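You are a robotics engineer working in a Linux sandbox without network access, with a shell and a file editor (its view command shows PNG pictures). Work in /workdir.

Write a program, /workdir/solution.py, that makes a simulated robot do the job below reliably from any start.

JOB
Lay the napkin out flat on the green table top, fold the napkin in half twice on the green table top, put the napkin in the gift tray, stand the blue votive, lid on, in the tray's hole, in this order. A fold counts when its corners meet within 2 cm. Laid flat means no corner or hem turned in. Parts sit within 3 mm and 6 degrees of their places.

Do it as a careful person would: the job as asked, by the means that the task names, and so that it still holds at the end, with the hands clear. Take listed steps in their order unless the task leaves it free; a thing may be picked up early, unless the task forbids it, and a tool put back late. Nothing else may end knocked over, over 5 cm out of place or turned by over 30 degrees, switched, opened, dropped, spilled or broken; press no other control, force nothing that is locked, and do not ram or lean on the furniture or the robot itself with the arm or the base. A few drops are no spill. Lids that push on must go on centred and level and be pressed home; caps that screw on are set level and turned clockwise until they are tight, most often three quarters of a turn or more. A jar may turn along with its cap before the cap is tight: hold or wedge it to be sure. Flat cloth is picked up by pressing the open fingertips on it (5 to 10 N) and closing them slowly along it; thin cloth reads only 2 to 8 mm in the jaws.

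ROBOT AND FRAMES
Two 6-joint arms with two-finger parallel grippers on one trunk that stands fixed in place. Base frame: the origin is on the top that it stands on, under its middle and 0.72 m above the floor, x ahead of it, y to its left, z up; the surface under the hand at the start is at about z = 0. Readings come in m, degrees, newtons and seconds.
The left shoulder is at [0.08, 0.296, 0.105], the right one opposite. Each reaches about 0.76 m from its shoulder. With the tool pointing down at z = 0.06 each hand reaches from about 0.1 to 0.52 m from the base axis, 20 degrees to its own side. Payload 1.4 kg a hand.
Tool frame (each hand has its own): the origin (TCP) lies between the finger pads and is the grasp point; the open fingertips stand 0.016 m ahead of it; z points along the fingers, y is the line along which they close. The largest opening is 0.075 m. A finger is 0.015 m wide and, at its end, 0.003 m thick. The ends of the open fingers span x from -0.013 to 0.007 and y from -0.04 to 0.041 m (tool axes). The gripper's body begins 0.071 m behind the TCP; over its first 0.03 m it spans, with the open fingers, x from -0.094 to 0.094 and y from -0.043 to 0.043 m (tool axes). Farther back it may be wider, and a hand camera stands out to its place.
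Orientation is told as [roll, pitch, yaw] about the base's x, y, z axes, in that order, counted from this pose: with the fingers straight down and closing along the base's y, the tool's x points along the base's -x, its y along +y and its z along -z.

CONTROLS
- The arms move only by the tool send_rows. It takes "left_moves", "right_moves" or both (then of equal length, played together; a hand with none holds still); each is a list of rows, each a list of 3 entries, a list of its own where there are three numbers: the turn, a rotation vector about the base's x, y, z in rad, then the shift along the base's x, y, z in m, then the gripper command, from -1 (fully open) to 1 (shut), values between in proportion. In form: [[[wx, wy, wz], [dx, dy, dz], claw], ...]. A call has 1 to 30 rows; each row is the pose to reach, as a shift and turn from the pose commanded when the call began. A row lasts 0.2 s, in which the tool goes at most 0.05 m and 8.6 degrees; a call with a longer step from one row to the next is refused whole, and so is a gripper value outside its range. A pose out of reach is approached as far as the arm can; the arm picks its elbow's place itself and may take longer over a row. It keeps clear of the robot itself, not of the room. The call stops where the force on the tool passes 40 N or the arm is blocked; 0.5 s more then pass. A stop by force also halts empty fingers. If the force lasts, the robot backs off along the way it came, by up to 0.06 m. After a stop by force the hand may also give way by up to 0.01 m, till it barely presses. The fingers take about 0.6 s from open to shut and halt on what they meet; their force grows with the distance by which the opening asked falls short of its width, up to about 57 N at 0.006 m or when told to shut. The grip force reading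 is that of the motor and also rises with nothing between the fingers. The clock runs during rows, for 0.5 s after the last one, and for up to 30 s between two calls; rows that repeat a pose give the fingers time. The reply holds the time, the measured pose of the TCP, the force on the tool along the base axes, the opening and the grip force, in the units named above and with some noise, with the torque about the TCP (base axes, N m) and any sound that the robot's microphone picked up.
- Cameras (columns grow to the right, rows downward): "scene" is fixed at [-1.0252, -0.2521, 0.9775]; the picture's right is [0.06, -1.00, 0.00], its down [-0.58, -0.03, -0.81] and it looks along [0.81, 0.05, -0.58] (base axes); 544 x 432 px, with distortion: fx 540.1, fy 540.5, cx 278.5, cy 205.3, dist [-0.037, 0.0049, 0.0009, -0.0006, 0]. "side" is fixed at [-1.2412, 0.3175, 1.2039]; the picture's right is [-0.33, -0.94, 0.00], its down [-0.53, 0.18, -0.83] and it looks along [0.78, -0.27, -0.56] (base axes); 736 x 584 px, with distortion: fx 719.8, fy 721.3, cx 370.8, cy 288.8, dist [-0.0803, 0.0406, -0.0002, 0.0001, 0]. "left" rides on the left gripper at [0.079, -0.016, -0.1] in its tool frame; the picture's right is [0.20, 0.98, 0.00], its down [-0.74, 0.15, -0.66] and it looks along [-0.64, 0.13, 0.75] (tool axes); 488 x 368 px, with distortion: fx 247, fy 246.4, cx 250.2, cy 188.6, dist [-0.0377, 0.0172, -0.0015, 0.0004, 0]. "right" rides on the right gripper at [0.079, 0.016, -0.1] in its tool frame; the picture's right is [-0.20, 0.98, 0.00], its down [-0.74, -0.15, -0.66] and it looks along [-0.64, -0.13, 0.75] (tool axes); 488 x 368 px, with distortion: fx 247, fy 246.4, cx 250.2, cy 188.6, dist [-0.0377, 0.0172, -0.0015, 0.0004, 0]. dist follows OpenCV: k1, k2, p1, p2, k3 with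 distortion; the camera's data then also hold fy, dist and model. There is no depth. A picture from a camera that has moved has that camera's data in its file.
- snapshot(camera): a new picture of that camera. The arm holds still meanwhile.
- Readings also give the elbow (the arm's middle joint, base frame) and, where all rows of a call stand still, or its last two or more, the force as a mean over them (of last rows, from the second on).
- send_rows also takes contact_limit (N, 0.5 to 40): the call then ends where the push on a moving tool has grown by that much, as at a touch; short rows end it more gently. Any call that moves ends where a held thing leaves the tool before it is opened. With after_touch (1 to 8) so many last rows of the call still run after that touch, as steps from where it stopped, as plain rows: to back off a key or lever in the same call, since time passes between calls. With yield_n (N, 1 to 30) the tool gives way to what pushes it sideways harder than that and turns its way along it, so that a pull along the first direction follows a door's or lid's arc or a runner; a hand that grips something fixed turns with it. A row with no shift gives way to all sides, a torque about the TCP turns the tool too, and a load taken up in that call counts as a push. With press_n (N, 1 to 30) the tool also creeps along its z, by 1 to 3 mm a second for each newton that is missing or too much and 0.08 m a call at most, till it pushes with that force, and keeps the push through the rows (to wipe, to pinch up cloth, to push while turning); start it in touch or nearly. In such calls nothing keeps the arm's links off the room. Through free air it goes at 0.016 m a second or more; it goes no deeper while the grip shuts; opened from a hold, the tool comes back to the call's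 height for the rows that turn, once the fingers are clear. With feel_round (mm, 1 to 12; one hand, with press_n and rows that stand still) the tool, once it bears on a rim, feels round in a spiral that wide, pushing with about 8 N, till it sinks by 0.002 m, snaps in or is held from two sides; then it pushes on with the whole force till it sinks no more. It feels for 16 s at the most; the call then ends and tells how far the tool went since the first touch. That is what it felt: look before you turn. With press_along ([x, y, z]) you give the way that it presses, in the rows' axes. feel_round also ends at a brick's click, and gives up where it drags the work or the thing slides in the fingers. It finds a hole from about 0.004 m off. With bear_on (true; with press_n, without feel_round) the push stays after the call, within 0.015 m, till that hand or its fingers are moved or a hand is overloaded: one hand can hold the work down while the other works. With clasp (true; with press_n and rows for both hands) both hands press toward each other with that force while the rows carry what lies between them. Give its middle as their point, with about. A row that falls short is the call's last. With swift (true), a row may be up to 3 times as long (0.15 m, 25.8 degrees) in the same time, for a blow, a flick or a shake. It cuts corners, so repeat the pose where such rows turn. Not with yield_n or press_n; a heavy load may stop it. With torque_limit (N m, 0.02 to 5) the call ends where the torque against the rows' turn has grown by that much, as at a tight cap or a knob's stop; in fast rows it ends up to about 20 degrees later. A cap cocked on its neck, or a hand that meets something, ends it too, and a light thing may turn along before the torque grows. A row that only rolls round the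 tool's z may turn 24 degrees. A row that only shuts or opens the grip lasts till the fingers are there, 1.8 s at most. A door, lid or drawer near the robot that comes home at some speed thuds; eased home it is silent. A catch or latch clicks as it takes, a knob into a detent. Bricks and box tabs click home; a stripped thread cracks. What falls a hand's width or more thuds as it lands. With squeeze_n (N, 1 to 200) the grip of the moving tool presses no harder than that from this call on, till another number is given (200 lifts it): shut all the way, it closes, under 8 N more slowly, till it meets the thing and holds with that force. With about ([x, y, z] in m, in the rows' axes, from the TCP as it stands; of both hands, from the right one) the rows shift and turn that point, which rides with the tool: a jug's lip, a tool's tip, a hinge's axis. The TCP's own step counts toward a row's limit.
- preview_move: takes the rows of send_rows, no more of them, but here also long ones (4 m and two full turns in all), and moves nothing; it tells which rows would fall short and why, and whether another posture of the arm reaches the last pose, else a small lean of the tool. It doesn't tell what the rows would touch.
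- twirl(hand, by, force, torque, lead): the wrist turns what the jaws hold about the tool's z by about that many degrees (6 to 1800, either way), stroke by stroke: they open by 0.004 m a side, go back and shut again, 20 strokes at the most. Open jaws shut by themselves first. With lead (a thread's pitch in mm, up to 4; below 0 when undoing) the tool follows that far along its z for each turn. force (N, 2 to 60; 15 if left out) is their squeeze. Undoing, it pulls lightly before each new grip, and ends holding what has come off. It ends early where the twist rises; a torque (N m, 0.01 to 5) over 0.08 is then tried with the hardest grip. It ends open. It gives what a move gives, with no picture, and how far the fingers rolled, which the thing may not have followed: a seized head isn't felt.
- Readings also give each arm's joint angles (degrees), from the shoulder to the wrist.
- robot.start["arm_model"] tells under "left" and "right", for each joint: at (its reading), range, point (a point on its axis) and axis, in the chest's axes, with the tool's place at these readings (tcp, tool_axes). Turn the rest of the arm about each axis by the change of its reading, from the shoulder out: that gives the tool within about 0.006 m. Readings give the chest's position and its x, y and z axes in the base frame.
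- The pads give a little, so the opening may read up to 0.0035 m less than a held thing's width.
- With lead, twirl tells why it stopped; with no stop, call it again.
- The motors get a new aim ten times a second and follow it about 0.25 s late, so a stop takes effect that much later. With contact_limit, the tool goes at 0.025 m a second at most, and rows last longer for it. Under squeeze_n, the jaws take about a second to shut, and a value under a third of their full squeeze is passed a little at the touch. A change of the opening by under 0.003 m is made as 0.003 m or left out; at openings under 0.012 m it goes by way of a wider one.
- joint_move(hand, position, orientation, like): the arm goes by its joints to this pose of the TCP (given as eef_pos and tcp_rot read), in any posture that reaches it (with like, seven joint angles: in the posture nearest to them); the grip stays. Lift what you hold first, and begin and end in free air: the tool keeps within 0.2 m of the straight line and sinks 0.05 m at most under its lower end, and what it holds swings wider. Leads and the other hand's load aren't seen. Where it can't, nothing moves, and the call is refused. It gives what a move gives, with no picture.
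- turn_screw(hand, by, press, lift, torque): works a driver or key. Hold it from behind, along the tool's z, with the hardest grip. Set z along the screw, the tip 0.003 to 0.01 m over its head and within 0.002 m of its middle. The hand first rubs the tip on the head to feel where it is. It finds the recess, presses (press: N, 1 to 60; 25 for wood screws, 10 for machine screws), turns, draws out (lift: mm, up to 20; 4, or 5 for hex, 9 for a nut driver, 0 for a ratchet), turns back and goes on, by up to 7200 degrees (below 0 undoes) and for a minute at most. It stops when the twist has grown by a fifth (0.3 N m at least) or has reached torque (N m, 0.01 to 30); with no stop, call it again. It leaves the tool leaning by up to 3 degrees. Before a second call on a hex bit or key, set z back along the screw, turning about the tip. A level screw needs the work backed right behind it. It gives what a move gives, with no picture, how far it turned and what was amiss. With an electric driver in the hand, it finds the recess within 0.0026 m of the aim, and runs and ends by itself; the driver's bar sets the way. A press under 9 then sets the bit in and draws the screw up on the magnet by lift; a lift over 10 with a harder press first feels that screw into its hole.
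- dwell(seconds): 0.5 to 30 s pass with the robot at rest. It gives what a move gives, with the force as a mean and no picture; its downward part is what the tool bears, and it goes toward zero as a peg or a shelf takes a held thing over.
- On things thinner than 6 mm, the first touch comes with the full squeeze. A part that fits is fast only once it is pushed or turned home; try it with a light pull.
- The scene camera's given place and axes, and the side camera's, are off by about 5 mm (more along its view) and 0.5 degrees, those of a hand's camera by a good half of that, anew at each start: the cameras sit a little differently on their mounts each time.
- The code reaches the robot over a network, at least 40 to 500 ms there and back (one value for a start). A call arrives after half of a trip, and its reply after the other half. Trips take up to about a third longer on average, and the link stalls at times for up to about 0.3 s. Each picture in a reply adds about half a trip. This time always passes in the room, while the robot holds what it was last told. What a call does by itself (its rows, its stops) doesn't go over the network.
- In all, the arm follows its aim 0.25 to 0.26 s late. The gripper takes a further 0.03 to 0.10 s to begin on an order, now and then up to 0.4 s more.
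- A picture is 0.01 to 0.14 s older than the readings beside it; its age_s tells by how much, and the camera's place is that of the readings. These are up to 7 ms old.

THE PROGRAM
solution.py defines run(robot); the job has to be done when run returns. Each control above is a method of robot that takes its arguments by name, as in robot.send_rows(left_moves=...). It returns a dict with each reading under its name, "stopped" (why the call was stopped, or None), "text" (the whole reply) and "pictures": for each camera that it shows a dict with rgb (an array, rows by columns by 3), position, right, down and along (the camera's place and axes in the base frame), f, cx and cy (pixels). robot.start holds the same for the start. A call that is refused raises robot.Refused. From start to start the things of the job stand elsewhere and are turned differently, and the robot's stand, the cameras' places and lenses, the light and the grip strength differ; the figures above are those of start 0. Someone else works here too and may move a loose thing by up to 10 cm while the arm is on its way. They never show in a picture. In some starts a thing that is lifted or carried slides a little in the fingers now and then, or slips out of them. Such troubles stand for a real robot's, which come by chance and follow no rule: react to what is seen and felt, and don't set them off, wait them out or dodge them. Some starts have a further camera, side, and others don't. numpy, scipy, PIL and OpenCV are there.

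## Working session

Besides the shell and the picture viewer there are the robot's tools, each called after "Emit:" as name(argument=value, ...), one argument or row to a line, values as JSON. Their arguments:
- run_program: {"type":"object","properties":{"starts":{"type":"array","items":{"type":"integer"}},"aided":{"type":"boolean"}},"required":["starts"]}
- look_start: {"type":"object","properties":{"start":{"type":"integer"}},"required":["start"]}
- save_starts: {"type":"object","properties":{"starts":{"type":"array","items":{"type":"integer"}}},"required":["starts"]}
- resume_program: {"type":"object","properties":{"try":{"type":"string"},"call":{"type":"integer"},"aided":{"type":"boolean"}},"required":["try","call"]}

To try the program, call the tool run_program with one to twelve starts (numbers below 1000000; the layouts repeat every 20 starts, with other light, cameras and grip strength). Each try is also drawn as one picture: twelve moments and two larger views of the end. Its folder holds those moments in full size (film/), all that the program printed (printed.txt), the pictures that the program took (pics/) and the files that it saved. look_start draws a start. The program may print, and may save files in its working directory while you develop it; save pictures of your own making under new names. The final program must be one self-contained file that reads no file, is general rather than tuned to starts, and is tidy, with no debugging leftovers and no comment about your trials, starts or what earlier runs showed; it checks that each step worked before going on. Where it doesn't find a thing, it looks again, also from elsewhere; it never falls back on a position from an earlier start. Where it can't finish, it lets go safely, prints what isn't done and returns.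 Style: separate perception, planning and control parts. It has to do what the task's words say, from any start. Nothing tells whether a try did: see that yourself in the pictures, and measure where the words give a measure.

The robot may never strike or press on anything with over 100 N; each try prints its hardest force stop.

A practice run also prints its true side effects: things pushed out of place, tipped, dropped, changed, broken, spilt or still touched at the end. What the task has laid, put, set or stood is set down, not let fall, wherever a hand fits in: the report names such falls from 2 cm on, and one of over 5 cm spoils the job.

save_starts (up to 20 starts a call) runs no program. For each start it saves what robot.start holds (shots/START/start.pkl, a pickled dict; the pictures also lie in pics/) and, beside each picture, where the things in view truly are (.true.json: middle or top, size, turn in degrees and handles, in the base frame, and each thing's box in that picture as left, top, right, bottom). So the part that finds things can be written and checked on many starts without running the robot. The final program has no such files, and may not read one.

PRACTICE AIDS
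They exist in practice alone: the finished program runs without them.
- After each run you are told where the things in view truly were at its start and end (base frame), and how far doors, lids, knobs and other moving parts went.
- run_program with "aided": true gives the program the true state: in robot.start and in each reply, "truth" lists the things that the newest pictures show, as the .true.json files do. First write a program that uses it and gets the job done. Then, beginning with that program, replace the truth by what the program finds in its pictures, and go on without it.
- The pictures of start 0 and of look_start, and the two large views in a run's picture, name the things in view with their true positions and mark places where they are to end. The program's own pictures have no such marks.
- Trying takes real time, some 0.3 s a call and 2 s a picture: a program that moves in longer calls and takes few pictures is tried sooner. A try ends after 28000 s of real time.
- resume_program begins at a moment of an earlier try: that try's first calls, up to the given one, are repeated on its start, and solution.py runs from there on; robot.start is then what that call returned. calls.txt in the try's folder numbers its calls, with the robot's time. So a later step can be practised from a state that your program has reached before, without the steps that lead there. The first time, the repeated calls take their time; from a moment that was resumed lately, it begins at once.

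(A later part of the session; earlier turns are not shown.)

Emit:
run_program(
  starts=[220,221,222,223,224,225,226,227,228,229,230,231],
  aided=true,
)

```text
start 220: the program ran to its end; ended at 812 s after 327 calls; force stops 0; side effects: none; picture: runs/105_start220/film.png
truly, at the start (base frame, m): napkin middle [0.152, -0.068, 0.019], its own corners [[0.138, 0.032, 0.001], [0.22, -0.03, 0.001], [0.109, -0.098, 0.022], [0.199, -0.034, 0.025]], 21% lying open; gift tray top [0.21, -0.707, 0.005], turned 90.0 degrees; votive candle middle [0.038, -0.537, 0.027], turned 33.0 degrees; votive lid middle [0.008, -0.628, 0.015], turned 96.0 degrees; gift tray middle [0.21, -0.67, 0.014], turned -90.0 degrees; door lever middle [0.472, 0.561, 0.301], turned to -0.0 degrees (shut 0.0, open 40.0)
truly, at the end (base frame, m): napkin middle [0.268, 0.041, 0.004], its own corners [[0.298, 0.225, 0.019], [0.132, 0.044, 0.002], [0.336, -0.144, 0.01], [0.136, 0.054, 0.009]], 45% lying open; green table top top [0.198, -0.32, 0.0], turned 90.0 degrees; gift tray top [0.21, -0.707, 0.005], turned 90.0 degrees; votive candle middle [0.038, -0.537, 0.027], turned 33.0 degrees; votive lid middle [0.008, -0.628, 0.015], turned 96.0 degrees; gift tray middle [0.21, -0.67, 0.014], turned -90.0 degrees; door lever middle [0.472, 0.561, 0.301], turned to -0.0 degrees (shut 0.0, open 40.0)
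truly, parts that move: door lever turns from 0 (shut) to 40 (open) degrees: -0 at the start, -0 to -0 on the way, -0 at the end
208 s, done: lay the napkin out flat
295 s, done: fold it in half
357 s, done: fold it in half again
405 s, done: put it in the tray

start 221: the program ran to its end; ended at 797 s after 355 calls; force stops 0; side effects: none; picture: runs/105_start221/film.png
truly, at the start (base frame, m): napkin middle [0.144, -0.031, 0.021], its own corners [[0.123, 0.062, 0.001], [0.207, 0.008, 0.002], [0.047, -0.11, 0.001], [0.143, 0.007, 0.045]], 20% lying open; gift tray top [0.21, -0.707, 0.005], turned 90.0 degrees; votive candle middle [0.014, -0.458, 0.027], turned -133.0 degrees; votive lid middle [0.032, -0.668, 0.015], turned 144.0 degrees; gift tray middle [0.21, -0.67, 0.014], turned -90.0 degrees; door lever middle [0.472, 0.561, 0.301], turned to -0.0 degrees (shut 0.0, open 40.0)
truly, at the end (base frame, m): napkin middle [0.181, -0.041, 0.009], its own corners [[0.227, -0.195, 0.001], [0.206, -0.178, 0.001], [0.272, 0.047, 0.007], [0.221, 0.086, 0.007]], 34% lying open; gift tray top [0.21, -0.707, 0.005], turned 90.0 degrees; votive candle middle [0.014, -0.458, 0.027], turned -133.0 degrees; votive lid middle [0.032, -0.668, 0.015], turned 144.0 degrees; gift tray middle [0.21, -0.67, 0.014], turned -90.0 degrees; door lever middle [0.472, 0.561, 0.301], turned to -0.0 degrees (shut 0.0, open 40.0)
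truly, parts that move: door lever turns from 0 (shut) to 40 (open) degrees: -0 at the start, -0 to -0 on the way, -0 at the end
651 s, done: lay the napkin out flat
721 s, done: fold it in half

start 222: the program ran to its end; ended at 826 s after 339 calls; force stops 0; side effects: none; picture: runs/105_start222/film.png
truly, at the start (base frame, m): napkin middle [0.128, -0.011, 0.017], its own corners [[0.082, 0.069, 0.001], [0.177, 0.042, 0.006], [0.096, -0.086, 0.018], [0.124, 0.049, 0.047]], 21% lying open; green table top top [0.198, -0.32, 0.0], turned 90.0 degrees; gift tray top [0.21, -0.707, 0.005], turned 90.0 degrees; votive candle middle [0.02, -0.573, 0.027], turned -45.0 degrees; votive lid middle [0.023, -0.671, 0.015], turned -4.0 degrees; gift tray middle [0.21, -0.67, 0.014], turned -90.0 degrees; door lever middle [0.472, 0.561, 0.301], turned to -0.0 degrees (shut 0.0, open 40.0)
truly, at the end (base frame, m): napkin middle [0.219, 0.009, 0.002], its own corners [[0.358, 0.177, 0.011], [0.053, 0.144, 0.001], [0.079, -0.146, 0.001], [0.364, -0.108, 0.001]], 95% lying open; green table top top [0.198, -0.32, 0.0], turned 90.0 degrees; gift tray top [0.21, -0.707, 0.005], turned 90.0 degrees; votive candle middle [0.02, -0.573, 0.027], turned -45.0 degrees; votive lid middle [0.023, -0.671, 0.015], turned -4.0 degrees; gift tray middle [0.21, -0.67, 0.014], turned -90.0 degrees; door lever middle [0.472, 0.561, 0.301], turned to -0.0 degrees (shut 0.0, open 40.0)
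truly, parts that move: door lever turns from 0 (shut) to 40 (open) degrees: -0 at the start, -0 to -0 on the way, -0 at the end

start 223: the program ran to its end; ended at 812 s after 334 calls; force stops 0; side effects: none; picture: runs/105_start223/film.png
truly, at the start (base frame, m): napkin middle [0.196, -0.052, 0.017], its own corners [[0.194, 0.058, 0.001], [0.266, -0.012, 0.001], [0.155, -0.088, 0.021], [0.281, -0.066, 0.001]], 24% lying open; green table top top [0.198, -0.32, 0.0], turned 90.0 degrees; gift tray top [0.21, -0.707, 0.005], turned 90.0 degrees; votive candle middle [0.023, -0.599, 0.027], turned -101.0 degrees; votive lid middle [0.05, -0.79, 0.015], turned -76.0 degrees; gift tray middle [0.21, -0.67, 0.014], turned -90.0 degrees; door lever middle [0.472, 0.561, 0.301], turned to -0.0 degrees (shut 0.0, open 40.0)
truly, at the end (base frame, m): napkin middle [0.296, -0.007, 0.007], its own corners [[0.322, -0.123, 0.003], [0.179, 0.033, 0.001], [0.324, 0.146, 0.016], [0.279, -0.104, 0.001]], 33% lying open; green table top top [0.198, -0.32, 0.0], turned 90.0 degrees; gift tray top [0.21, -0.707, 0.005], turned 90.0 degrees; votive candle middle [0.023, -0.599, 0.027], turned -101.0 degrees; votive lid middle [0.05, -0.79, 0.015], turned -76.0 degrees; gift tray middle [0.21, -0.67, 0.014], turned -90.0 degrees; door lever middle [0.472, 0.561, 0.301], turned to -0.0 degrees (shut 0.0, open 40.0)
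truly, parts that move: door lever turns from 0 (shut) to 40 (open) degrees: -0 at the start, -0 to -0 on the way, -0 at the end

start 224: the program ran to its end; ended at 1001 s after 440 calls; force stops 0; side effects: none; picture: runs/105_start224/film.png
truly, at the start (base frame, m): napkin middle [0.128, -0.039, 0.018], its own corners [[0.075, 0.053, 0.001], [0.171, 0.023, 0.004], [0.099, -0.104, 0.029], [0.119, 0.004, 0.044]], 22% lying open; green table top top [0.199, -0.32, 0.0], turned 90.0 degrees; gift tray top [0.21, -0.707, 0.005], turned 90.0 degrees; votive candle middle [0.012, -0.444, 0.027], turned 179.0 degrees; votive lid middle [0.015, -0.761, 0.015], turned 158.0 degrees; gift tray middle [0.21, -0.67, 0.014], turned -90.0 degrees; door lever middle [0.472, 0.561, 0.301], turned to -0.0 degrees (shut 0.0, open 40.0)
truly, at the end (base frame, m): napkin middle [0.193, -0.73, 0.011], its own corners [[0.128, -0.786, 0.006], [0.136, -0.784, 0.017], [0.118, -0.787, 0.022], [0.129, -0.795, 0.007]], 24% lying open; green table top top [0.199, -0.32, 0.0], turned 90.0 degrees; gift tray top [0.21, -0.707, 0.005], turned 90.0 degrees; votive candle middle [0.012, -0.444, 0.027], turned 179.0 degrees; votive lid middle [0.015, -0.761, 0.015], turned 158.0 degrees; gift tray middle [0.21, -0.67, 0.014], turned -90.0 degrees; door lever middle [0.472, 0.561, 0.301], turned to -0.0 degrees (shut 0.0, open 40.0)
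truly, parts that move: door lever turns from 0 (shut) to 40 (open) degrees: -0 at the start, -0 to -0 on the way, -0 at the end
215 s, done: lay the napkin out flat
294 s, done: fold it in half
822 s, done: lay the napkin out flat
900 s, done: fold it in half
949 s, done: fold it in half again
994 s, done: put it in the tray

start 225: the program ran to its end; ended at 935 s after 346 calls; force stops 0; side effects: none; picture: runs/105_start225/film.png
truly, at the start (base frame, m): napkin middle [0.185, -0.069, 0.019], its own corners [[0.143, 0.013, 0.001], [0.228, -0.009, 0.01], [0.179, -0.124, 0.02], [0.195, -0.022, 0.042]], 21% lying open; gift tray top [0.21, -0.707, 0.005], turned 90.0 degrees; votive candle middle [0.012, -0.487, 0.027], turned -153.0 degrees; votive lid middle [0.031, -0.639, 0.015], turned 115.0 degrees; gift tray middle [0.21, -0.67, 0.014], turned -90.0 degrees; door lever middle [0.472, 0.561, 0.301], turned to -0.0 degrees (shut 0.0, open 40.0)
truly, at the end (base frame, m): napkin middle [0.206, -0.722, 0.011], its own corners [[0.142, -0.777, 0.006], [0.142, -0.777, 0.007], [0.163, -0.789, 0.006], [0.142, -0.774, 0.006]], 24% lying open; gift tray top [0.21, -0.707, 0.005], turned 90.0 degrees; votive candle middle [0.012, -0.487, 0.027], turned -153.0 degrees; votive lid middle [0.031, -0.639, 0.015], turned 115.0 degrees; gift tray middle [0.21, -0.67, 0.014], turned -90.0 degrees; door lever middle [0.472, 0.561, 0.301], turned to -0.0 degrees (shut 0.0, open 40.0)
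truly, parts that move: door lever turns from 0 (shut) to 40 (open) degrees: -0 at the start, -0 to -0 on the way, -0 at the end
141 s, done: lay the napkin out flat
236 s, done: fold it in half
715 s, done: lay the napkin out flat
803 s, done: fold it in half
865 s, done: fold it in half again
927 s, done: put it in the tray

start 226: the program ran to its end; ended at 877 s after 331 calls; force stops 0; side effects: none; picture: runs/105_start226/film.png
truly, at the start (base frame, m): napkin middle [0.142, -0.024, 0.018], its own corners [[0.116, 0.065, 0.001], [0.2, 0.022, 0.005], [0.154, -0.085, 0.029], [0.155, 0.017, 0.035]], 23% lying open; green table top top [0.199, -0.32, 0.0], turned 90.0 degrees; gift tray top [0.21, -0.707, 0.005], turned 90.0 degrees; votive candle middle [0.027, -0.549, 0.027], turned 21.0 degrees; votive lid middle [0.014, -0.653, 0.015], turned 82.0 degrees; gift tray middle [0.21, -0.67, 0.014], turned -90.0 degrees; door lever middle [0.472, 0.561, 0.301], turned to -0.0 degrees (shut 0.0, open 40.0)
truly, at the end (base frame, m): napkin middle [0.207, -0.015, 0.003], its own corners [[0.192, 0.149, 0.004], [0.135, 0.105, 0.013], [0.093, -0.178, 0.001], [0.193, -0.165, 0.004]], 63% lying open; green table top top [0.199, -0.32, 0.0], turned 90.0 degrees; gift tray top [0.21, -0.707, 0.005], turned 90.0 degrees; votive candle middle [0.027, -0.549, 0.027], turned 21.0 degrees; votive lid middle [0.014, -0.653, 0.015], turned 82.0 degrees; gift tray middle [0.21, -0.67, 0.014], turned -90.0 degrees; door lever middle [0.472, 0.561, 0.301], turned to -0.0 degrees (shut 0.0, open 40.0)
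truly, parts that move: door lever turns from 0 (shut) to 40 (open) degrees: -0 at the start, -0 to -0 on the way, -0 at the end

start 227: the program ran to its end; ended at 829 s after 337 calls; force stops 0; side effects: none; picture: runs/105_start227/film.png
truly, at the start (base frame, m): napkin middle [0.231, -0.043, 0.017], its own corners [[0.237, 0.052, 0.001], [0.303, -0.024, 0.004], [0.212, -0.098, 0.024], [0.261, -0.015, 0.035]], 23% lying open; green table top top [0.199, -0.32, 0.0], turned 90.0 degrees; gift tray top [0.21, -0.707, 0.005], turned 90.0 degrees; votive candle middle [0.05, -0.543, 0.027], turned -108.0 degrees; votive lid middle [0.012, -0.777, 0.015], turned -164.0 degrees; gift tray middle [0.21, -0.67, 0.014], turned -90.0 degrees; door lever middle [0.472, 0.561, 0.301], turned to -0.0 degrees (shut 0.0, open 40.0)
truly, at the end (base frame, m): napkin middle [0.275, 0.005, 0.004], its own corners [[0.35, 0.16, 0.001], [0.354, 0.155, 0.01], [0.346, -0.147, 0.001], [0.321, -0.137, 0.002]], 47% lying open; gift tray top [0.21, -0.707, 0.005], turned 90.0 degrees; votive candle middle [0.05, -0.543, 0.027], turned -108.0 degrees; votive lid middle [0.012, -0.777, 0.015], turned -164.0 degrees; gift tray middle [0.21, -0.67, 0.014], turned -90.0 degrees; door lever middle [0.472, 0.561, 0.301], turned to -0.0 degrees (shut 0.0, open 40.0)
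truly, parts that move: door lever turns from 0 (shut) to 40 (open) degrees: -0 at the start, -0 to -0 on the way, -0 at the end
222 s, done: lay the napkin out flat
308 s, done: fold it in half
361 s, done: fold it in half again
413 s, done: put it in the tray

start 228: the program ran to its end; ended at 839 s after 371 calls; force stops 0; side effects: none; picture: runs/105_start228/film.png
truly, at the start (base frame, m): napkin middle [0.181, -0.02, 0.016], its own corners [[0.17, 0.084, 0.001], [0.24, 0.013, 0.001], [0.066, -0.116, 0.001], [0.273, -0.006, 0.001]], 29% lying open; gift tray top [0.21, -0.707, 0.005], turned 90.0 degrees; votive candle middle [0.003, -0.554, 0.027], turned 156.0 degrees; votive lid middle [0.019, -0.657, 0.015], turned -164.0 degrees; gift tray middle [0.21, -0.67, 0.014], turned -90.0 degrees; door lever middle [0.472, 0.561, 0.301], turned to -0.0 degrees (shut 0.0, open 40.0)
truly, at the end (base frame, m): napkin middle [0.256, 0.005, 0.008], its own corners [[0.336, -0.199, 0.016], [0.145, -0.018, 0.005], [0.327, 0.187, 0.001], [0.134, -0.004, 0.005]], 40% lying open; gift tray top [0.21, -0.707, 0.005], turned 90.0 degrees; votive candle middle [0.003, -0.554, 0.027], turned 156.0 degrees; votive lid middle [0.019, -0.657, 0.015], turned -164.0 degrees; gift tray middle [0.21, -0.67, 0.014], turned -90.0 degrees; door lever middle [0.472, 0.561, 0.301], turned to -0.0 degrees (shut 0.0, open 40.0)
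truly, parts that move: door lever turns from 0 (shut) to 40 (open) degrees: -0 at the start, -0 to -0 on the way, -0 at the end

start 229: the program ran to its end; ended at 889 s after 355 calls; force stops 0; side effects: none; picture: runs/105_start229/film.png
truly, at the start (base frame, m): napkin middle [0.151, 0.006, 0.016], its own corners [[0.123, 0.09, 0.001], [0.212, 0.055, 0.011], [0.161, -0.067, 0.027], [0.189, 0.037, 0.009]], 23% lying open; green table top top [0.198, -0.32, 0.0], turned 90.0 degrees; gift tray top [0.21, -0.707, 0.005], turned 90.0 degrees; votive candle middle [0.017, -0.524, 0.027], turned -158.0 degrees; votive lid middle [0.022, -0.663, 0.015], turned 148.0 degrees; gift tray middle [0.21, -0.67, 0.014], turned -90.0 degrees; door lever middle [0.472, 0.561, 0.301], turned to -0.0 degrees (shut 0.0, open 40.0)
truly, at the end (base frame, m): napkin middle [0.21, -0.004, 0.002], its own corners [[0.059, -0.168, 0.004], [0.066, 0.114, 0.001], [0.356, 0.158, 0.003], [0.368, -0.145, 0.002]], 95% lying open; green table top top [0.198, -0.32, 0.0], turned 90.0 degrees; gift tray top [0.21, -0.707, 0.005], turned 90.0 degrees; votive candle middle [0.017, -0.524, 0.027], turned -158.0 degrees; votive lid middle [0.022, -0.663, 0.015], turned 148.0 degrees; gift tray middle [0.21, -0.67, 0.014], turned -90.0 degrees; door lever middle [0.472, 0.561, 0.301], turned to -0.0 degrees (shut 0.0, open 40.0)
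truly, parts that move: door lever turns from 0 (shut) to 40 (open) degrees: -0 at the start, -0 to -0 on the way, -0 at the end
302 s, done: lay the napkin out flat
399 s, done: fold it in half
572 s, done: lay the napkin out flat
663 s, done: fold it in half

start 230: the program ran to its end; ended at 860 s after 318 calls; force stops 0; side effects: none; picture: runs/105_start230/film.png
truly, at the start (base frame, m): napkin middle [0.195, 0.004, 0.019], its own corners [[0.145, 0.088, 0.001], [0.235, 0.068, 0.005], [0.209, -0.069, 0.042], [0.214, 0.065, 0.035]], 23% lying open; green table top top [0.199, -0.32, 0.0], turned 90.0 degrees; gift tray top [0.21, -0.707, 0.005], turned 90.0 degrees; votive candle middle [0.0, -0.494, 0.027], turned -99.0 degrees; votive lid middle [0.037, -0.628, 0.015], turned 66.0 degrees; gift tray middle [0.21, -0.67, 0.014], turned -90.0 degrees; door lever middle [0.472, 0.561, 0.301], turned to -0.0 degrees (shut 0.0, open 40.0)
truly, at the end (base frame, m): napkin middle [0.202, -0.005, 0.003], its own corners [[0.082, 0.146, 0.001], [0.213, 0.163, 0.001], [0.174, -0.143, 0.001], [0.109, -0.148, 0.005]], 64% lying open; green table top top [0.199, -0.32, 0.0], turned 90.0 degrees; gift tray top [0.21, -0.707, 0.005], turned 90.0 degrees; votive candle middle [0.0, -0.494, 0.027], turned -99.0 degrees; votive lid middle [0.037, -0.628, 0.015], turned 66.0 degrees; gift tray middle [0.21, -0.67, 0.014], turned -90.0 degrees; door lever middle [0.472, 0.561, 0.301], turned to -0.0 degrees (shut 0.0, open 40.0)
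truly, parts that move: door lever turns from 0 (shut) to 40 (open) degrees: -0 at the start, -0 to -0 on the way, -0 at the end
210 s, done: lay the napkin out flat
307 s, done: fold it in half
364 s, done: fold it in half again
414 s, done: put it in the tray

start 231: the program ran to its end; ended at 838 s after 336 calls; force stops 0; side effects: none; picture: runs/105_start231/film.png
truly, at the start (base frame, m): napkin middle [0.217, -0.062, 0.018], its own corners [[0.178, 0.025, 0.001], [0.277, -0.023, 0.006], [0.212, -0.122, 0.036], [0.228, -0.022, 0.038]], 23% lying open; green table top top [0.198, -0.32, 0.0], turned 90.0 degrees; gift tray top [0.21, -0.707, 0.005], turned 90.0 degrees; votive candle middle [0.076, -0.477, 0.027], turned -94.0 degrees; votive lid middle [0.022, -0.683, 0.015], turned -132.0 degrees; gift tray middle [0.21, -0.67, 0.014], turned -90.0 degrees; door lever middle [0.472, 0.561, 0.301], turned to -0.0 degrees (shut 0.0, open 40.0)
truly, at the end (base frame, m): napkin middle [0.3, 0.0, 0.007], its own corners [[0.31, 0.159, 0.012], [0.199, 0.009, 0.001], [0.295, -0.191, 0.02], [0.29, 0.064, 0.003]], 47% lying open; green table top top [0.198, -0.32, 0.0], turned 90.0 degrees; gift tray top [0.21, -0.707, 0.005], turned 90.0 degrees; votive candle middle [0.076, -0.477, 0.027], turned -94.0 degrees; votive lid middle [0.022, -0.683, 0.015], turned -132.0 degrees; gift tray middle [0.21, -0.67, 0.014], turned -90.0 degrees; door lever middle [0.472, 0.561, 0.301], turned to -0.0 degrees (shut 0.0, open 40.0)
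truly, parts that move: door lever turns from 0 (shut) to 40 (open) degrees: -0 at the start, -0 to -0 on the way, -0 at the end
262 s, done: lay the napkin out flat
340 s, done: fold it in half
447 s, done: fold it in half again
```

```bash
cd /workdir; for s in 220 221 222 223 224 225 226 227 228 229 230 231; do echo == $s; grep -E "PREWIPE|MEET|in tray|fold done|deliver done|Traceback|Error|END|UNFIN|AGAIN" runs/105_start$s/log.txt | cut -c1-130; done
```

```text
== 220
 fold done True t232 #92
PREWIPE [7, 5] z [5, 3, 1, 1]
MEET 1 t295 #119 neat True seen [1, 2] true [4, 5] z [4, 4, 3, 1] ok True
 fold done True t344 #135
MEET 1 t354 #140 neat False seen [] true [2, 12] z [1, 4, 3, 2] ok False
MEET 2 t357 #142 neat True seen [14] true 16 z [1, 4, 3, 2] ok True
 deliver done True t397 #156
 in tray True t402 #158 17 [[135, -792, 6], [129, -794, 13], [118, -792, 17], [130, -791, 8]]
AGAIN
UNFINISHED the napkin would not come right
END 0 t811 #327 wall 2869
== 221
 fold done True t671 #294
PREWIPE [2, 6] z [10, 2, 6, 7]
MEET 1 t721 #319 neat True seen [2, 2] true [4, 4] z [8, 1, 2, 4] ok True
 fold done True t757 #335
MEET 1 t765 #340 neat False seen [] true [4, 28] z [8, 2, 1, 5] ok False
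MEET 2 t765 #340 neat False seen [] true 39 z [8, 2, 1, 5] ok False
UNFINISHED the napkin would not come right
END 0 t797 #355 wall 2535
== 222
UNFINISHED the napkin would not come right
END 0 t826 #339 wall 2363
== 223
UNFINISHED the napkin would not come right
END 0 t812 #334 wall 2598
== 224
 fold done True t236 #106
PREWIPE [14, 4] z [4, 11, 1, 1]
MEET 1 t294 #132 neat True seen [4, 4] true [5, 4] z [4, 10, 1, 1] ok True
 fold done False t323 #139
MEET 1 t332 #145 neat False seen [] true [7, 4] z [5, 11, 1, 1] ok False
MEET 2 t332 #145 neat False seen [] true 291 z [5, 11, 1, 1] ok False
 fold done True t844 #371
PREWIPE [15, 17] z [7, 10, 4, 2]
MEET 1 t900 #397 neat True seen [11, 15] true [12, 16] z [6, 11, 4, 1] ok False
 fold done True t940 #413
MEET 1 t945 #418 neat False seen [] true [9, 16] z [1, 12, 4, 1] ok False
MEET 2 t949 #420 neat True seen [14] true 16 z [1, 12, 4, 1] ok True
 deliver done True t986 #434
 in tray True t992 #436 18 [[128, -786, 6], [136, -784, 17], [118, -787, 22], [129, -795, 7]]
END 4 t1000 #440 wall 3007
== 225
 fold done True t167 #62
PREWIPE [4, 15] z [1, 4, 14, 3]
MEET 1 t236 #87 neat True seen [6, 1] true [4, 14] z [1, 3, 11, 4] ok True
 fold done True t286 #103
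MEET 1 t294 #108 neat False seen [] true [8, 30] z [6, 1, 16, 3] ok False
MEET 2 t294 #108 neat False seen [] true 35 z [6, 1, 16, 3] ok False
 fold done True t741 #274
PREWIPE [5, 2] z [3, 9, 11, 2]
MEET 1 t803 #299 neat True seen [4, 6] true [4, 3] z [2, 8, 6, 3] ok True
 fold done True t849 #315
MEET 1 t860 #322 neat False seen [] true [10, 6] z [9, 17, 2, 4] ok False
MEET 2 t865 #324 neat True seen [16] true 23 z [9, 17, 2, 4] ok False
 deliver done True t918 #340
 in tray True t923 #342 26 [[142, -777, 6], [142, -777, 7], [163, -789, 6], [142, -774, 6]]
END 4 t935 #346 wall 2793
== 226
UNFINISHED the napkin would not come right
END 0 t876 #331 wall 2614
== 227
 fold done True t245 #102
PREWIPE [8, 8] z [1, 3, 17, 1]
MEET 1 t308 #129 neat True seen [1, 5] true [4, 6] z [1, 3, 11, 1] ok True
 fold done True t348 #145
MEET 1 t358 #150 neat False seen [] true [6, 3] z [2, 1, 16, 2] ok False
MEET 2 t361 #152 neat True seen [1] true 6 z [2, 1, 16, 2] ok True
 deliver done True t404 #167
 in tray True t410 #169 14 [[125, -780, 8], [136, -785, 7], [127, -787, 17], [122, -782, 9]]
AGAIN
UNFINISHED the napkin would not come right
END 0 t829 #337 wall 3077
== 228
UNFINISHED the napkin would not come right
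END 0 t839 #371 wall 2985
== 229
 fold done True t326 #134
PREWIPE [8, 4] z [4, 7, 2, 3]
MEET 1 t399 #161 neat True seen [7, 2] true [6, 3] z [2, 5, 2, 1] ok True
 fold done False t434 #174
MEET 1 t448 #181 neat False seen [] true [12, 1] z [3, 4, 2, 1] ok False
MEET 2 t448 #181 neat False seen [] true 287 z [3, 4, 2, 1] ok False
 fold done True t595 #239
PREWIPE [13, 20] z [8, 9, 2, 8]
MEET 1 t663 #267 neat True seen [5, 19] true [7, 17] z [9, 7, 1, 3] ok False
 fold done False t694 #274
MEET 1 t704 #280 neat False seen [] true [7, 13] z [10, 8, 1, 3] ok False
MEET 2 t704 #280 neat False seen [] true 297 z [10, 8, 1, 3] ok False
UNFINISHED the napkin would not come right
END 0 t889 #355 wall 2956
== 230
 fold done True t235 #93
PREWIPE [7, 6] z [10, 12, 8, 1]
MEET 1 t307 #120 neat True seen [3, 3] true [6, 5] z [6, 9, 7, 1] ok True
 fold done True t351 #136
MEET 1 t360 #141 neat False seen [] true [1, 13] z [1, 15, 10, 5] ok False
MEET 2 t364 #143 neat True seen [13] true 13 z [1, 15, 10, 5] ok True
 deliver done True t405 #157
 in tray True t411 #159 15 [[132, -788, 7], [130, -785, 15], [118, -782, 11], [129, -781, 10]]
AGAIN
UNFINISHED the napkin would not come right
END 0 t859 #318 wall 2829
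== 231
 fold done True t285 #121
PREWIPE [10, 4] z [1, 8, 9, 8]
MEET 1 t340 #148 neat True seen [4, 4] true [8, 6] z [1, 8, 6, 5] ok True
 fold done False t371 #155
MEET 1 t387 #164 neat True seen [4, 4] true [8, 5] z [1, 7, 7, 6] ok True
 fold done True t434 #180
MEET 1 t443 #185 neat False seen [] true [8, 9] z [1, 1, 9, 10] ok False
MEET 2 t447 #187 neat True seen [4] true 16 z [1, 1, 9, 10] ok True
 deliver done True t487 #201
 in tray False t491 #203 19 [[120, -799, 6], [135, -802, 6], [132, -796, 15], [122, -788, 14]]
UNFINISHED the napkin would not come right
END 0 t838 #336 wall 3127
```

```bash
cd /workdir; for s in 222 223 226 228; do echo == $s; grep -E "^SURVEY|^SPREAD|FAILED|STREAK|GATHER|FLAWS|moved|EMPTY|through failed|no hover|travel:" runs/105_start$s/log.txt | sed -E 's/ #[0-9]+ views [0-9]//; s/askew.*//; s/ cost [0-9.]+//; s/^SURVEY s[0-9]+/S/; s/\[[0-9]+, [0-9]+, [0-9]+, [0-9]+\]//; s/promise //; s/whole /w/; s/trail /tr/; s/, /,/g; s/tilt.*//' | cut -c1-100; done
```

```text
== 222
S t5 area 0.22  0.21 0.78O1:- 0.29O0:1 0.22O0:- 0.21W1:- 0.01W1:2
SPREAD pp 0.52 w0 tr-1 [[123,-146],[125,100]] 
S t46 area 0.41  0.39 0.85O0:1 0.83O0:2 0.46O1:-
SPREAD CC 0.48 w0 tr1 [[137,-9],[314,-161]] 
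S t88 area 0.52  0.51 0.84O0:1 0.60O0:2 0.50W1:0 0.35W0:-
GATHER left [225,-4] [-54,-8] t103 #43
S t109 area 0.51  0.5 0.85O0:1 0.67W1:0 0.56O0:2 0.22W0:-
SPREAD CC 1.38 w1 tr1 [[340,15],[65,133]] 
S t155 area 0.94  0.9 0.95O1:2 0.86W1:0 0.80W0:3 0.47O0:1
SPREAD CC 2.20 w1 tr2 [[63,166],[82,-148]] 
S t201 area 0.62  0.59 0.89W1:3 0.88O0:2 0.83W1:0 0.82W0:- 0.64O1:-
SPREAD CC 1.00 w1 tr1 [[81,87],[121,-224]] 
S t241 area 0.92  0.88 0.80O0:2 0.71O1:1 0.63W1:3 0.57W0:0
FLAWS [([332,-155],4)]
S t268 area 0.92  0.87 0.91O0:2 0.79W1:3 0.64O1:1 0.15O0:0
SPREAD CC 2.25 w1 tr2 [[60,126],[36,-181]] 
 spread FAILED t276 #113
S t284 area 0.92  0.87 0.76O0:2 0.73O1:1 0.31W1:3 0.16O0:0
FLAWS [([376,105],4)]
S t310 area 0.92  0.87 0.84O0:2 0.71O1:1 0.62W0:0 0.45W1:3
GATHER left [257,100] [-55,6] t326 #137
S t336 area 0.91  0.87 0.82O0:2 0.76O1:1 0.62W1:3 0.45W0:0
SPREAD CC 1.62 w1 tr1 [[379,105],[67,130]] 
S t380 area 0.86  0.82 0.95O0:2 0.81W1:3 0.77O1:1 0.15W1:0
GATHER right [264,-147] [-55,-1] t399 #165
S t412 area 0.86  0.82 0.98O0:2 0.55W1:3 0.17W1:0
SPREAD CC 1.52 w1 tr-1 [[86,-165],[387,-158]] 
   EMPTY left 
   EMPTY left 
   EMPTY left 
 spread FAILED t445 #185
S t459 area 0.87  0.83 0.99O0:2 0.79O1:1 0.42O1:- 0.25W1:3
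GATHER left [226,124] [-55,-4] t478 #200
S t487 area 0.83  0.79 0.90O1:1 0.82O0:2 0.67W1:3 0.24W0:-
SPREAD CC 0.87 w1 tr1 [[295,160],[75,119]] 
S t534 area 0.93  0.87 0.99O0:2 0.84O1:1
FLAWS [([358,-146],16),([76,-156],11)]
S t578 area 0.94  0.88 0.99O0:2 0.77O1:1 0.63W0:- 0.45W1:3
SPREAD CC 2.25 w1 tr2 [[56,139],[78,-159]] 
S t623 area 0.66  0.61 0.93O0:- 0.92O1:2 0.48W1:- 0.03W0:1
FLAWS [([110,-180],-2)]
S t650 area 0.65  0.61 0.89O1:2 0.34O0:- 0.27W1:- 0.04O0:3 0.03W0:1
SPREAD CC 0.64 w1 tr1 [[80,117],[116,-186]] 
S t693 area 1.01  0.95 0.82O1:2 0.82O0:1 0.31O1:0
FLAWS [([70,-184],12)]
S t718 area 0.98  0.94 0.85O1:2 0.85O0:1 0.22W1:-
GATHER left [245,105] [-54,-10] t735 #302
S t747 area 0.92  0.88 0.85O1:2 0.79O0:1 0.39W1:0
SPREAD CC 1.63 w1 tr1 [[307,148],[50,128]] 
S t794 area 1.00  0.95 0.93O1:2 0.68O0:1 0.53W1:0
FLAWS [([384,-129],12),([355,183],9)]
S t819 area 1.00  0.95 0.96O1:2 0.59O0:1 0.48O1:0
== 223
S t4 area 0.22  0.24 0.78O1:- 0.67W0:3 0.39W1:-
SPREAD pp 0.53 w0 tr-1 [[127,-179],[239,49]] 
   moved right
 spread FAILED t10 #7
S t16 area 0.23  0.24 0.78O1:- 0.37W0:3 0.20W0:- 0.13O0:1
SPREAD pp 0.51 w0 tr-1 [[121,-175],[271,-2]] 
S t52 area 0.24  0.23 0.90O1:2 0.76W0:0 0.45O0:- 0.33O1:-
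SPREAD pp 0.53 w0 tr-1 [[250,-90],[324,160]] 
S t91 area 0.35  0.34 0.76O1:2 0.72W1:3 0.52O1:2 0.43O0:1 0.24W0:- 0.21O0:-
SPREAD CC 1.07 w1 tr1 [[187,95],[312,-172]] 
S t131 area 0.31  0.34 0.91O0:- 0.77O1:- 0.47O1:2 0.12O1:3 0.07O1:0
SPREAD CC 0.79 w1 tr1 [[139,114],[38,-171]] 
S t166 area 0.43  0.5 0.88O1:- 0.50W0:3 0.31O1:-
SPREAD CC 0.65 w0 tr-1 [[280,25],[114,171]] 
S t212 area 0.65  0.62 0.73W0:3 0.33O0:- 0.04O1:1
GATHER right [230,-179] [-54,-10] t232 #97
S t247 area 0.58  0.62 0.67W0:3 0.25O0:- 0.05O1:1
SPREAD CC 0.67 w1 tr1 [[77,-34],[351,-178]] 
S t288 area 0.93  0.91 0.91O1:- 0.79O0:3 0.69W1:0
FLAWS [([306,185],30),([401,-98],15),([32,153],6)]
S t310 area 0.93  0.91 0.93O1:- 0.89O0:- 0.75O0:3 0.72O1:2 0.69W1:0 0.23O0:-
GATHER right [262,-107] [-55,-7] t331 #138
S t340 area 0.79  0.9 0.96O1:2 0.85W1:0
SPREAD CC 1.65 w1 tr1 [[71,-151],[374,-113]] 
   EMPTY right 
S t387 area 0.95  0.93 0.98O1:2 0.75O1:0 0.20O1:- 0.17O0:3
FLAWS [([355,-150],13),([63,155],2)]
S t431 area 0.96  0.93 0.98O1:2 0.72O1:0 0.44W0:3
SPREAD CC 1.98 w1 tr2 [[68,155],[52,-154]] 
S t467 area 0.64  0.62 0.93O0:2 0.87O1:- 0.66W1:0 0.19O0:1
FLAWS [([85,-122],4)]
S t499 area 0.60  0.62 0.80O1:- 0.75W1:0 0.75O0:2 0.68O1:- 0.62O1:1 0.59O0:- 0.36W0:-
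SPREAD CC 1.00 w1 tr1 [[120,176],[121,-134]] 
S t541 area 0.85  0.95 0.90O0:2 0.90W0:0 0.81W1:3 0.49O0:- 0.20O0:-
GATHER left [240,104] [-54,8] t562 #234
S t574 area 0.76  0.92 0.96O0:2 0.83W0:0 0.74O1:3 0.22O1:-
SPREAD CC 1.66 w1 tr1 [[332,115],[59,148]] 
S t623 area 1.00  0.96 0.63O1:- 0.50O0:2 0.48W0:0 0.35O0:- 0.04O1:3
FLAWS [([72,-138],10),([377,-141],9),([67,172],0)]
S t664 area 0.99  0.95 0.76O0:- 0.60O1:3 0.56W0:0 0.29O1:- 0.23O1:1 0.21O1:-
GATHER left [260,151] [-55,0] t680 #280
S t695 area 0.87  0.96 0.96O1:- 0.95O1:- 0.95O1:3 0.87O1:- 0.79O0:- 0.35O1:1 0.32W0:0 0.25O0:-
STREAK left
S t724 area 0.30  0.3 0.84O1:- 0.83O0:2 0.50O0:- 0.32O1:- 0.27O1:-
SPREAD pp 0.54 w0 tr-1 [[217,-104],[201,178]] 
S t763 area 0.30  0.29 0.29O0:-
SPREAD pp 0.56 w0 tr-1 [[334,-207],[302,132]] 
S t801 area 0.34  0.33 0.66O0:- 0.42O1:1
== 226
S t5 area 0.25  0.23 0.40O1:- 0.28W0:- 0.16O0:1
SPREAD pp 0.53 w0 tr-1 [[143,-159],[145,99]] 
S t46 area 0.41  0.4 0.88O0:1 0.03O0:0
SPREAD pp 0.54 w0 tr-1 [[338,-150],[180,105]] 
S t90 area 0.60  0.58 0.84O0:1 0.76O1:- 0.75O0:2 0.72W0:0 0.39W0:- 0.21W0:- 0.09W1:3
GATHER left [239,136] [-53,13] t105 #43
S t122 area 0.60  0.58 0.86O0:1 0.84O0:0 0.83O0:2 0.34O1:-
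SPREAD CC 0.95 w0 tr1 [[303,148],[126,89]] 
S t168 area 0.61  0.6 0.78W1:3 0.69O0:1 0.65O0:- 0.42O1:- 0.29O1:-
GATHER left [236,3] [-51,-22] t185 #73
S t191 area 0.57  0.55 0.77W1:3 0.74O0:1 0.36O1:- 0.26O1:- 0.22O0:- 0.04O1:2
SPREAD CC 0.92 w1 tr1 [[321,47],[85,137]] 
S t245 area 0.66  0.62 0.92O0:2 0.85O0:1 0.60O0:- 0.34O0:- 0.31O0:- 0.21W0:0
SPREAD CC 0.38 w0 tr1 [[38,93],[61,-163]] 
S t289 area 0.59  0.56 0.97O0:1 0.71W1:- 0.45O0:0 0.40O1:- 0.22O1:- 0.14O1:2
SPREAD CC 0.62 w0 tr-1 [[286,-86],[246,189]] 
   EMPTY left 
S t340 area 0.86  0.82 0.63O0:0 0.35W1:- 0.21W1:-
GATHER right [230,-146] [-55,0] t359 #137
S t372 area 0.85  0.82 0.35W0:0 0.34W1:-
SPREAD CC 0.61 w1 tr1 [[73,-163],[342,-163]] 
S t420 area 0.92  0.89 0.96O0:2 0.83W1:3 0.79O1:- 0.46O0:0
SPREAD CC 2.15 w1 tr2 [[68,125],[90,-129]] 
S t464 area 0.60  0.57 0.95O1:2 0.88W1:- 0.81O0:- 0.55W0:3
SPREAD CC 0.93 w1 tr1 [[128,158],[121,-146]] 
S t504 area 1.01  0.95 0.89O1:2 0.46W0:3 0.12W1:0
FLAWS [([364,158],29),([373,-152],5)]
S t550 area 1.00  0.95 0.94O1:2 0.44W1:0 0.33W0:3
SPREAD CC 1.90 w1 tr2 [[54,153],[63,-154]] 
S t596 area 0.65  0.64 0.96O0:- 0.84O1:- 0.63W0:0 0.61W1:-
SPREAD CC 1.00 w1 tr1 [[86,113],[85,-146]] 
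S t641 area 0.93  0.89 0.55O0:2 0.30W0:0 0.17O1:3
FLAWS [([62,167],11),([364,154],9),([360,-136],4)]
S t684 area 0.92  0.88 0.75W0:0 0.55W1:3 0.40O0:2
GATHER right [239,-101] [-55,5] t706 #268
S t719 area 0.88  0.85 0.73O0:2 0.60O0:0 0.52W1:3 0.47W1:-
SPREAD CC 1.57 w1 tr1 [[49,-111],[318,-147]] 
S t764 area 0.98  0.95 0.89O0:0 0.82O0:2 0.69W1:3
FLAWS [([372,130],27)]
S t790 area 0.98  0.94 0.92O0:0 0.88W1:3 0.80O0:2
SPREAD CC 2.25 w1 tr2 [[74,164],[43,-146]] 
S t839 area 0.67  0.63 0.95O1:2 0.32O0:- 0.31O1:-
FLAWS [([87,119],16)]
S t866 area 0.68  0.63 0.95O1:2 0.32O1:- 0.26O0:-
== 228
S t4 area 0.31  0.29 0.75W0:3 0.73O1:2
SPREAD pp 0.53 w0 tr-1 [[165,-157],[161,108]] 
S t43 area 0.37  0.37 0.98O1:2 0.79W0:0
SPREAD pp 0.52 w0 tr-1 [[330,-176],[183,24]] 
   through failed 0.0019 0.0 [70,120,327] [78,-117,329]
 spread FAILED t78 #32
S t84 area 0.34  0.33 0.91O1:2 0.87W0:3 0.54O1:- 0.30O0:1 0.26O0:-
SPREAD CC 0.65 w0 tr1 [[205,172],[146,-80]] 
S t123 area 0.84  0.8 0.92W0:3 0.76O1:2 0.71W1:- 0.30O0:-
SPREAD CC 1.63 w1 tr2 [[60,151],[55,-136]] 
   through failed 0.0 0.0019 [88,110,99] [97,-101,102]
 spread FAILED t146 #64
S t152 area 0.40  0.39 0.30O1:2
SPREAD pp 0.55 w0 tr-1 [[246,-179],[288,180]] 
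S t188 area 0.45  0.43 0.88W1:3 0.70O1:2 0.35O0:1 0.07O0:0
SPREAD CC 0.90 w0 tr1 [[127,2],[303,-224]] 
S t224 area 0.48  0.46 0.49O0:1 0.32O1:2 0.29W1:3 0.10O0:0
SPREAD CC 0.69 w1 tr1 [[36,112],[66,-160]] 
S t262 area 0.92  0.87 0.46W0:3 0.34O0:2 0.30O1:- 0.16O1:0
FLAWS [([98,153],17),([395,139],7)]
S t284 area 0.93  0.88 0.78O0:3 0.74O0:- 0.39O0:2 0.23O1:- 0.20O0:0
SPREAD CC 2.06 w1 tr2 [[78,134],[53,-126]] 
S t325 area 0.65  0.61 0.83O1:- 0.64W1:3 0.43O0:- 0.33W0:0
SPREAD CC 0.90 w1 tr1 [[101,143],[110,-156]] 
S t364 area 1.01  0.96 0.93O0:2 0.50O1:3 0.35O1:1 0.11O0:0
FLAWS [([62,152],-3)]
S t386 area 1.01  0.95 0.94O0:2 0.77O1:3 0.17O0:0
GATHER right [260,-146] [-55,-4] t407 #181
S t417 area 0.98  0.93 0.95O0:2 0.75O1:3 0.69O1:1 0.38W0:0
SPREAD CC 1.66 w1 tr1 [[75,-161],[373,-160]] 
   EMPTY left 
   through failed 0.0 0.0015 [119,-134,51] [334,-155,50]
 spread FAILED t443 #201
S t453 area 0.86  0.82 0.82O1:1 0.64W1:3 0.51O0:- 0.41W0:0 0.04W1:2
GATHER left [242,139] [-54,12] t470 #214
S t480 area 0.87  0.83 0.77W1:3 0.37W0:0
SPREAD pC 1.41 w1 tr1 [[312,141],[42,131]] 
S t523 area 0.90  0.87 0.87W0:0 0.60W1:3 0.18O0:2
SPREAD CC 1.44 w1 tr2 [[66,162],[72,-140]] 
   through failed 0.0 0.0019 [93,123,91] [103,-101,92]
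 spread FAILED t548 #247
S t555 area 0.41  0.4 0.29O0:- 0.11O1:0 0.02W0:2
SPREAD pp 0.54 w0 tr-1 [[242,-196],[286,191]] 
S t596 area 0.39  0.39 0.79W0:3 0.22O0:2 0.21W1:-
SPREAD CC 0.52 w0 tr1 [[146,16],[307,-206]] 
S t636 area 0.47  0.46 0.75O1:- 0.53W1:- 0.27W0:3 0.24O0:2
GATHER left [221,185] [-53,15] t650 #292
S t659 area 0.47  0.46 0.79O1:1 0.54W1:- 0.28O0:3 0.06O0:2
SPREAD pC 0.85 w1 tr1 [[292,178],[36,105]] 
   EMPTY left 
   EMPTY left 
S t710 area 0.49  0.46 0.13O0:3 0.07W1:0
SPREAD pp 0.48 w0 tr-1 [[305,-160],[87,189]] 
S t748 area 0.45  0.43 0.79O0:3 0.08O1:2 0.02O0:0
SPREAD pp 0.51 w0 tr-1 [[331,-219],[314,208]] 
S t788 area 0.33  0.32 0.89O1:- 0.31O1:- 0.30O1:0 0.05O0:2
SPREAD pp 0.56 w0 tr-1 [[287,-202],[311,186]] 
S t829 area 0.41  0.4 0.66O0:2 0.23O1:0
```

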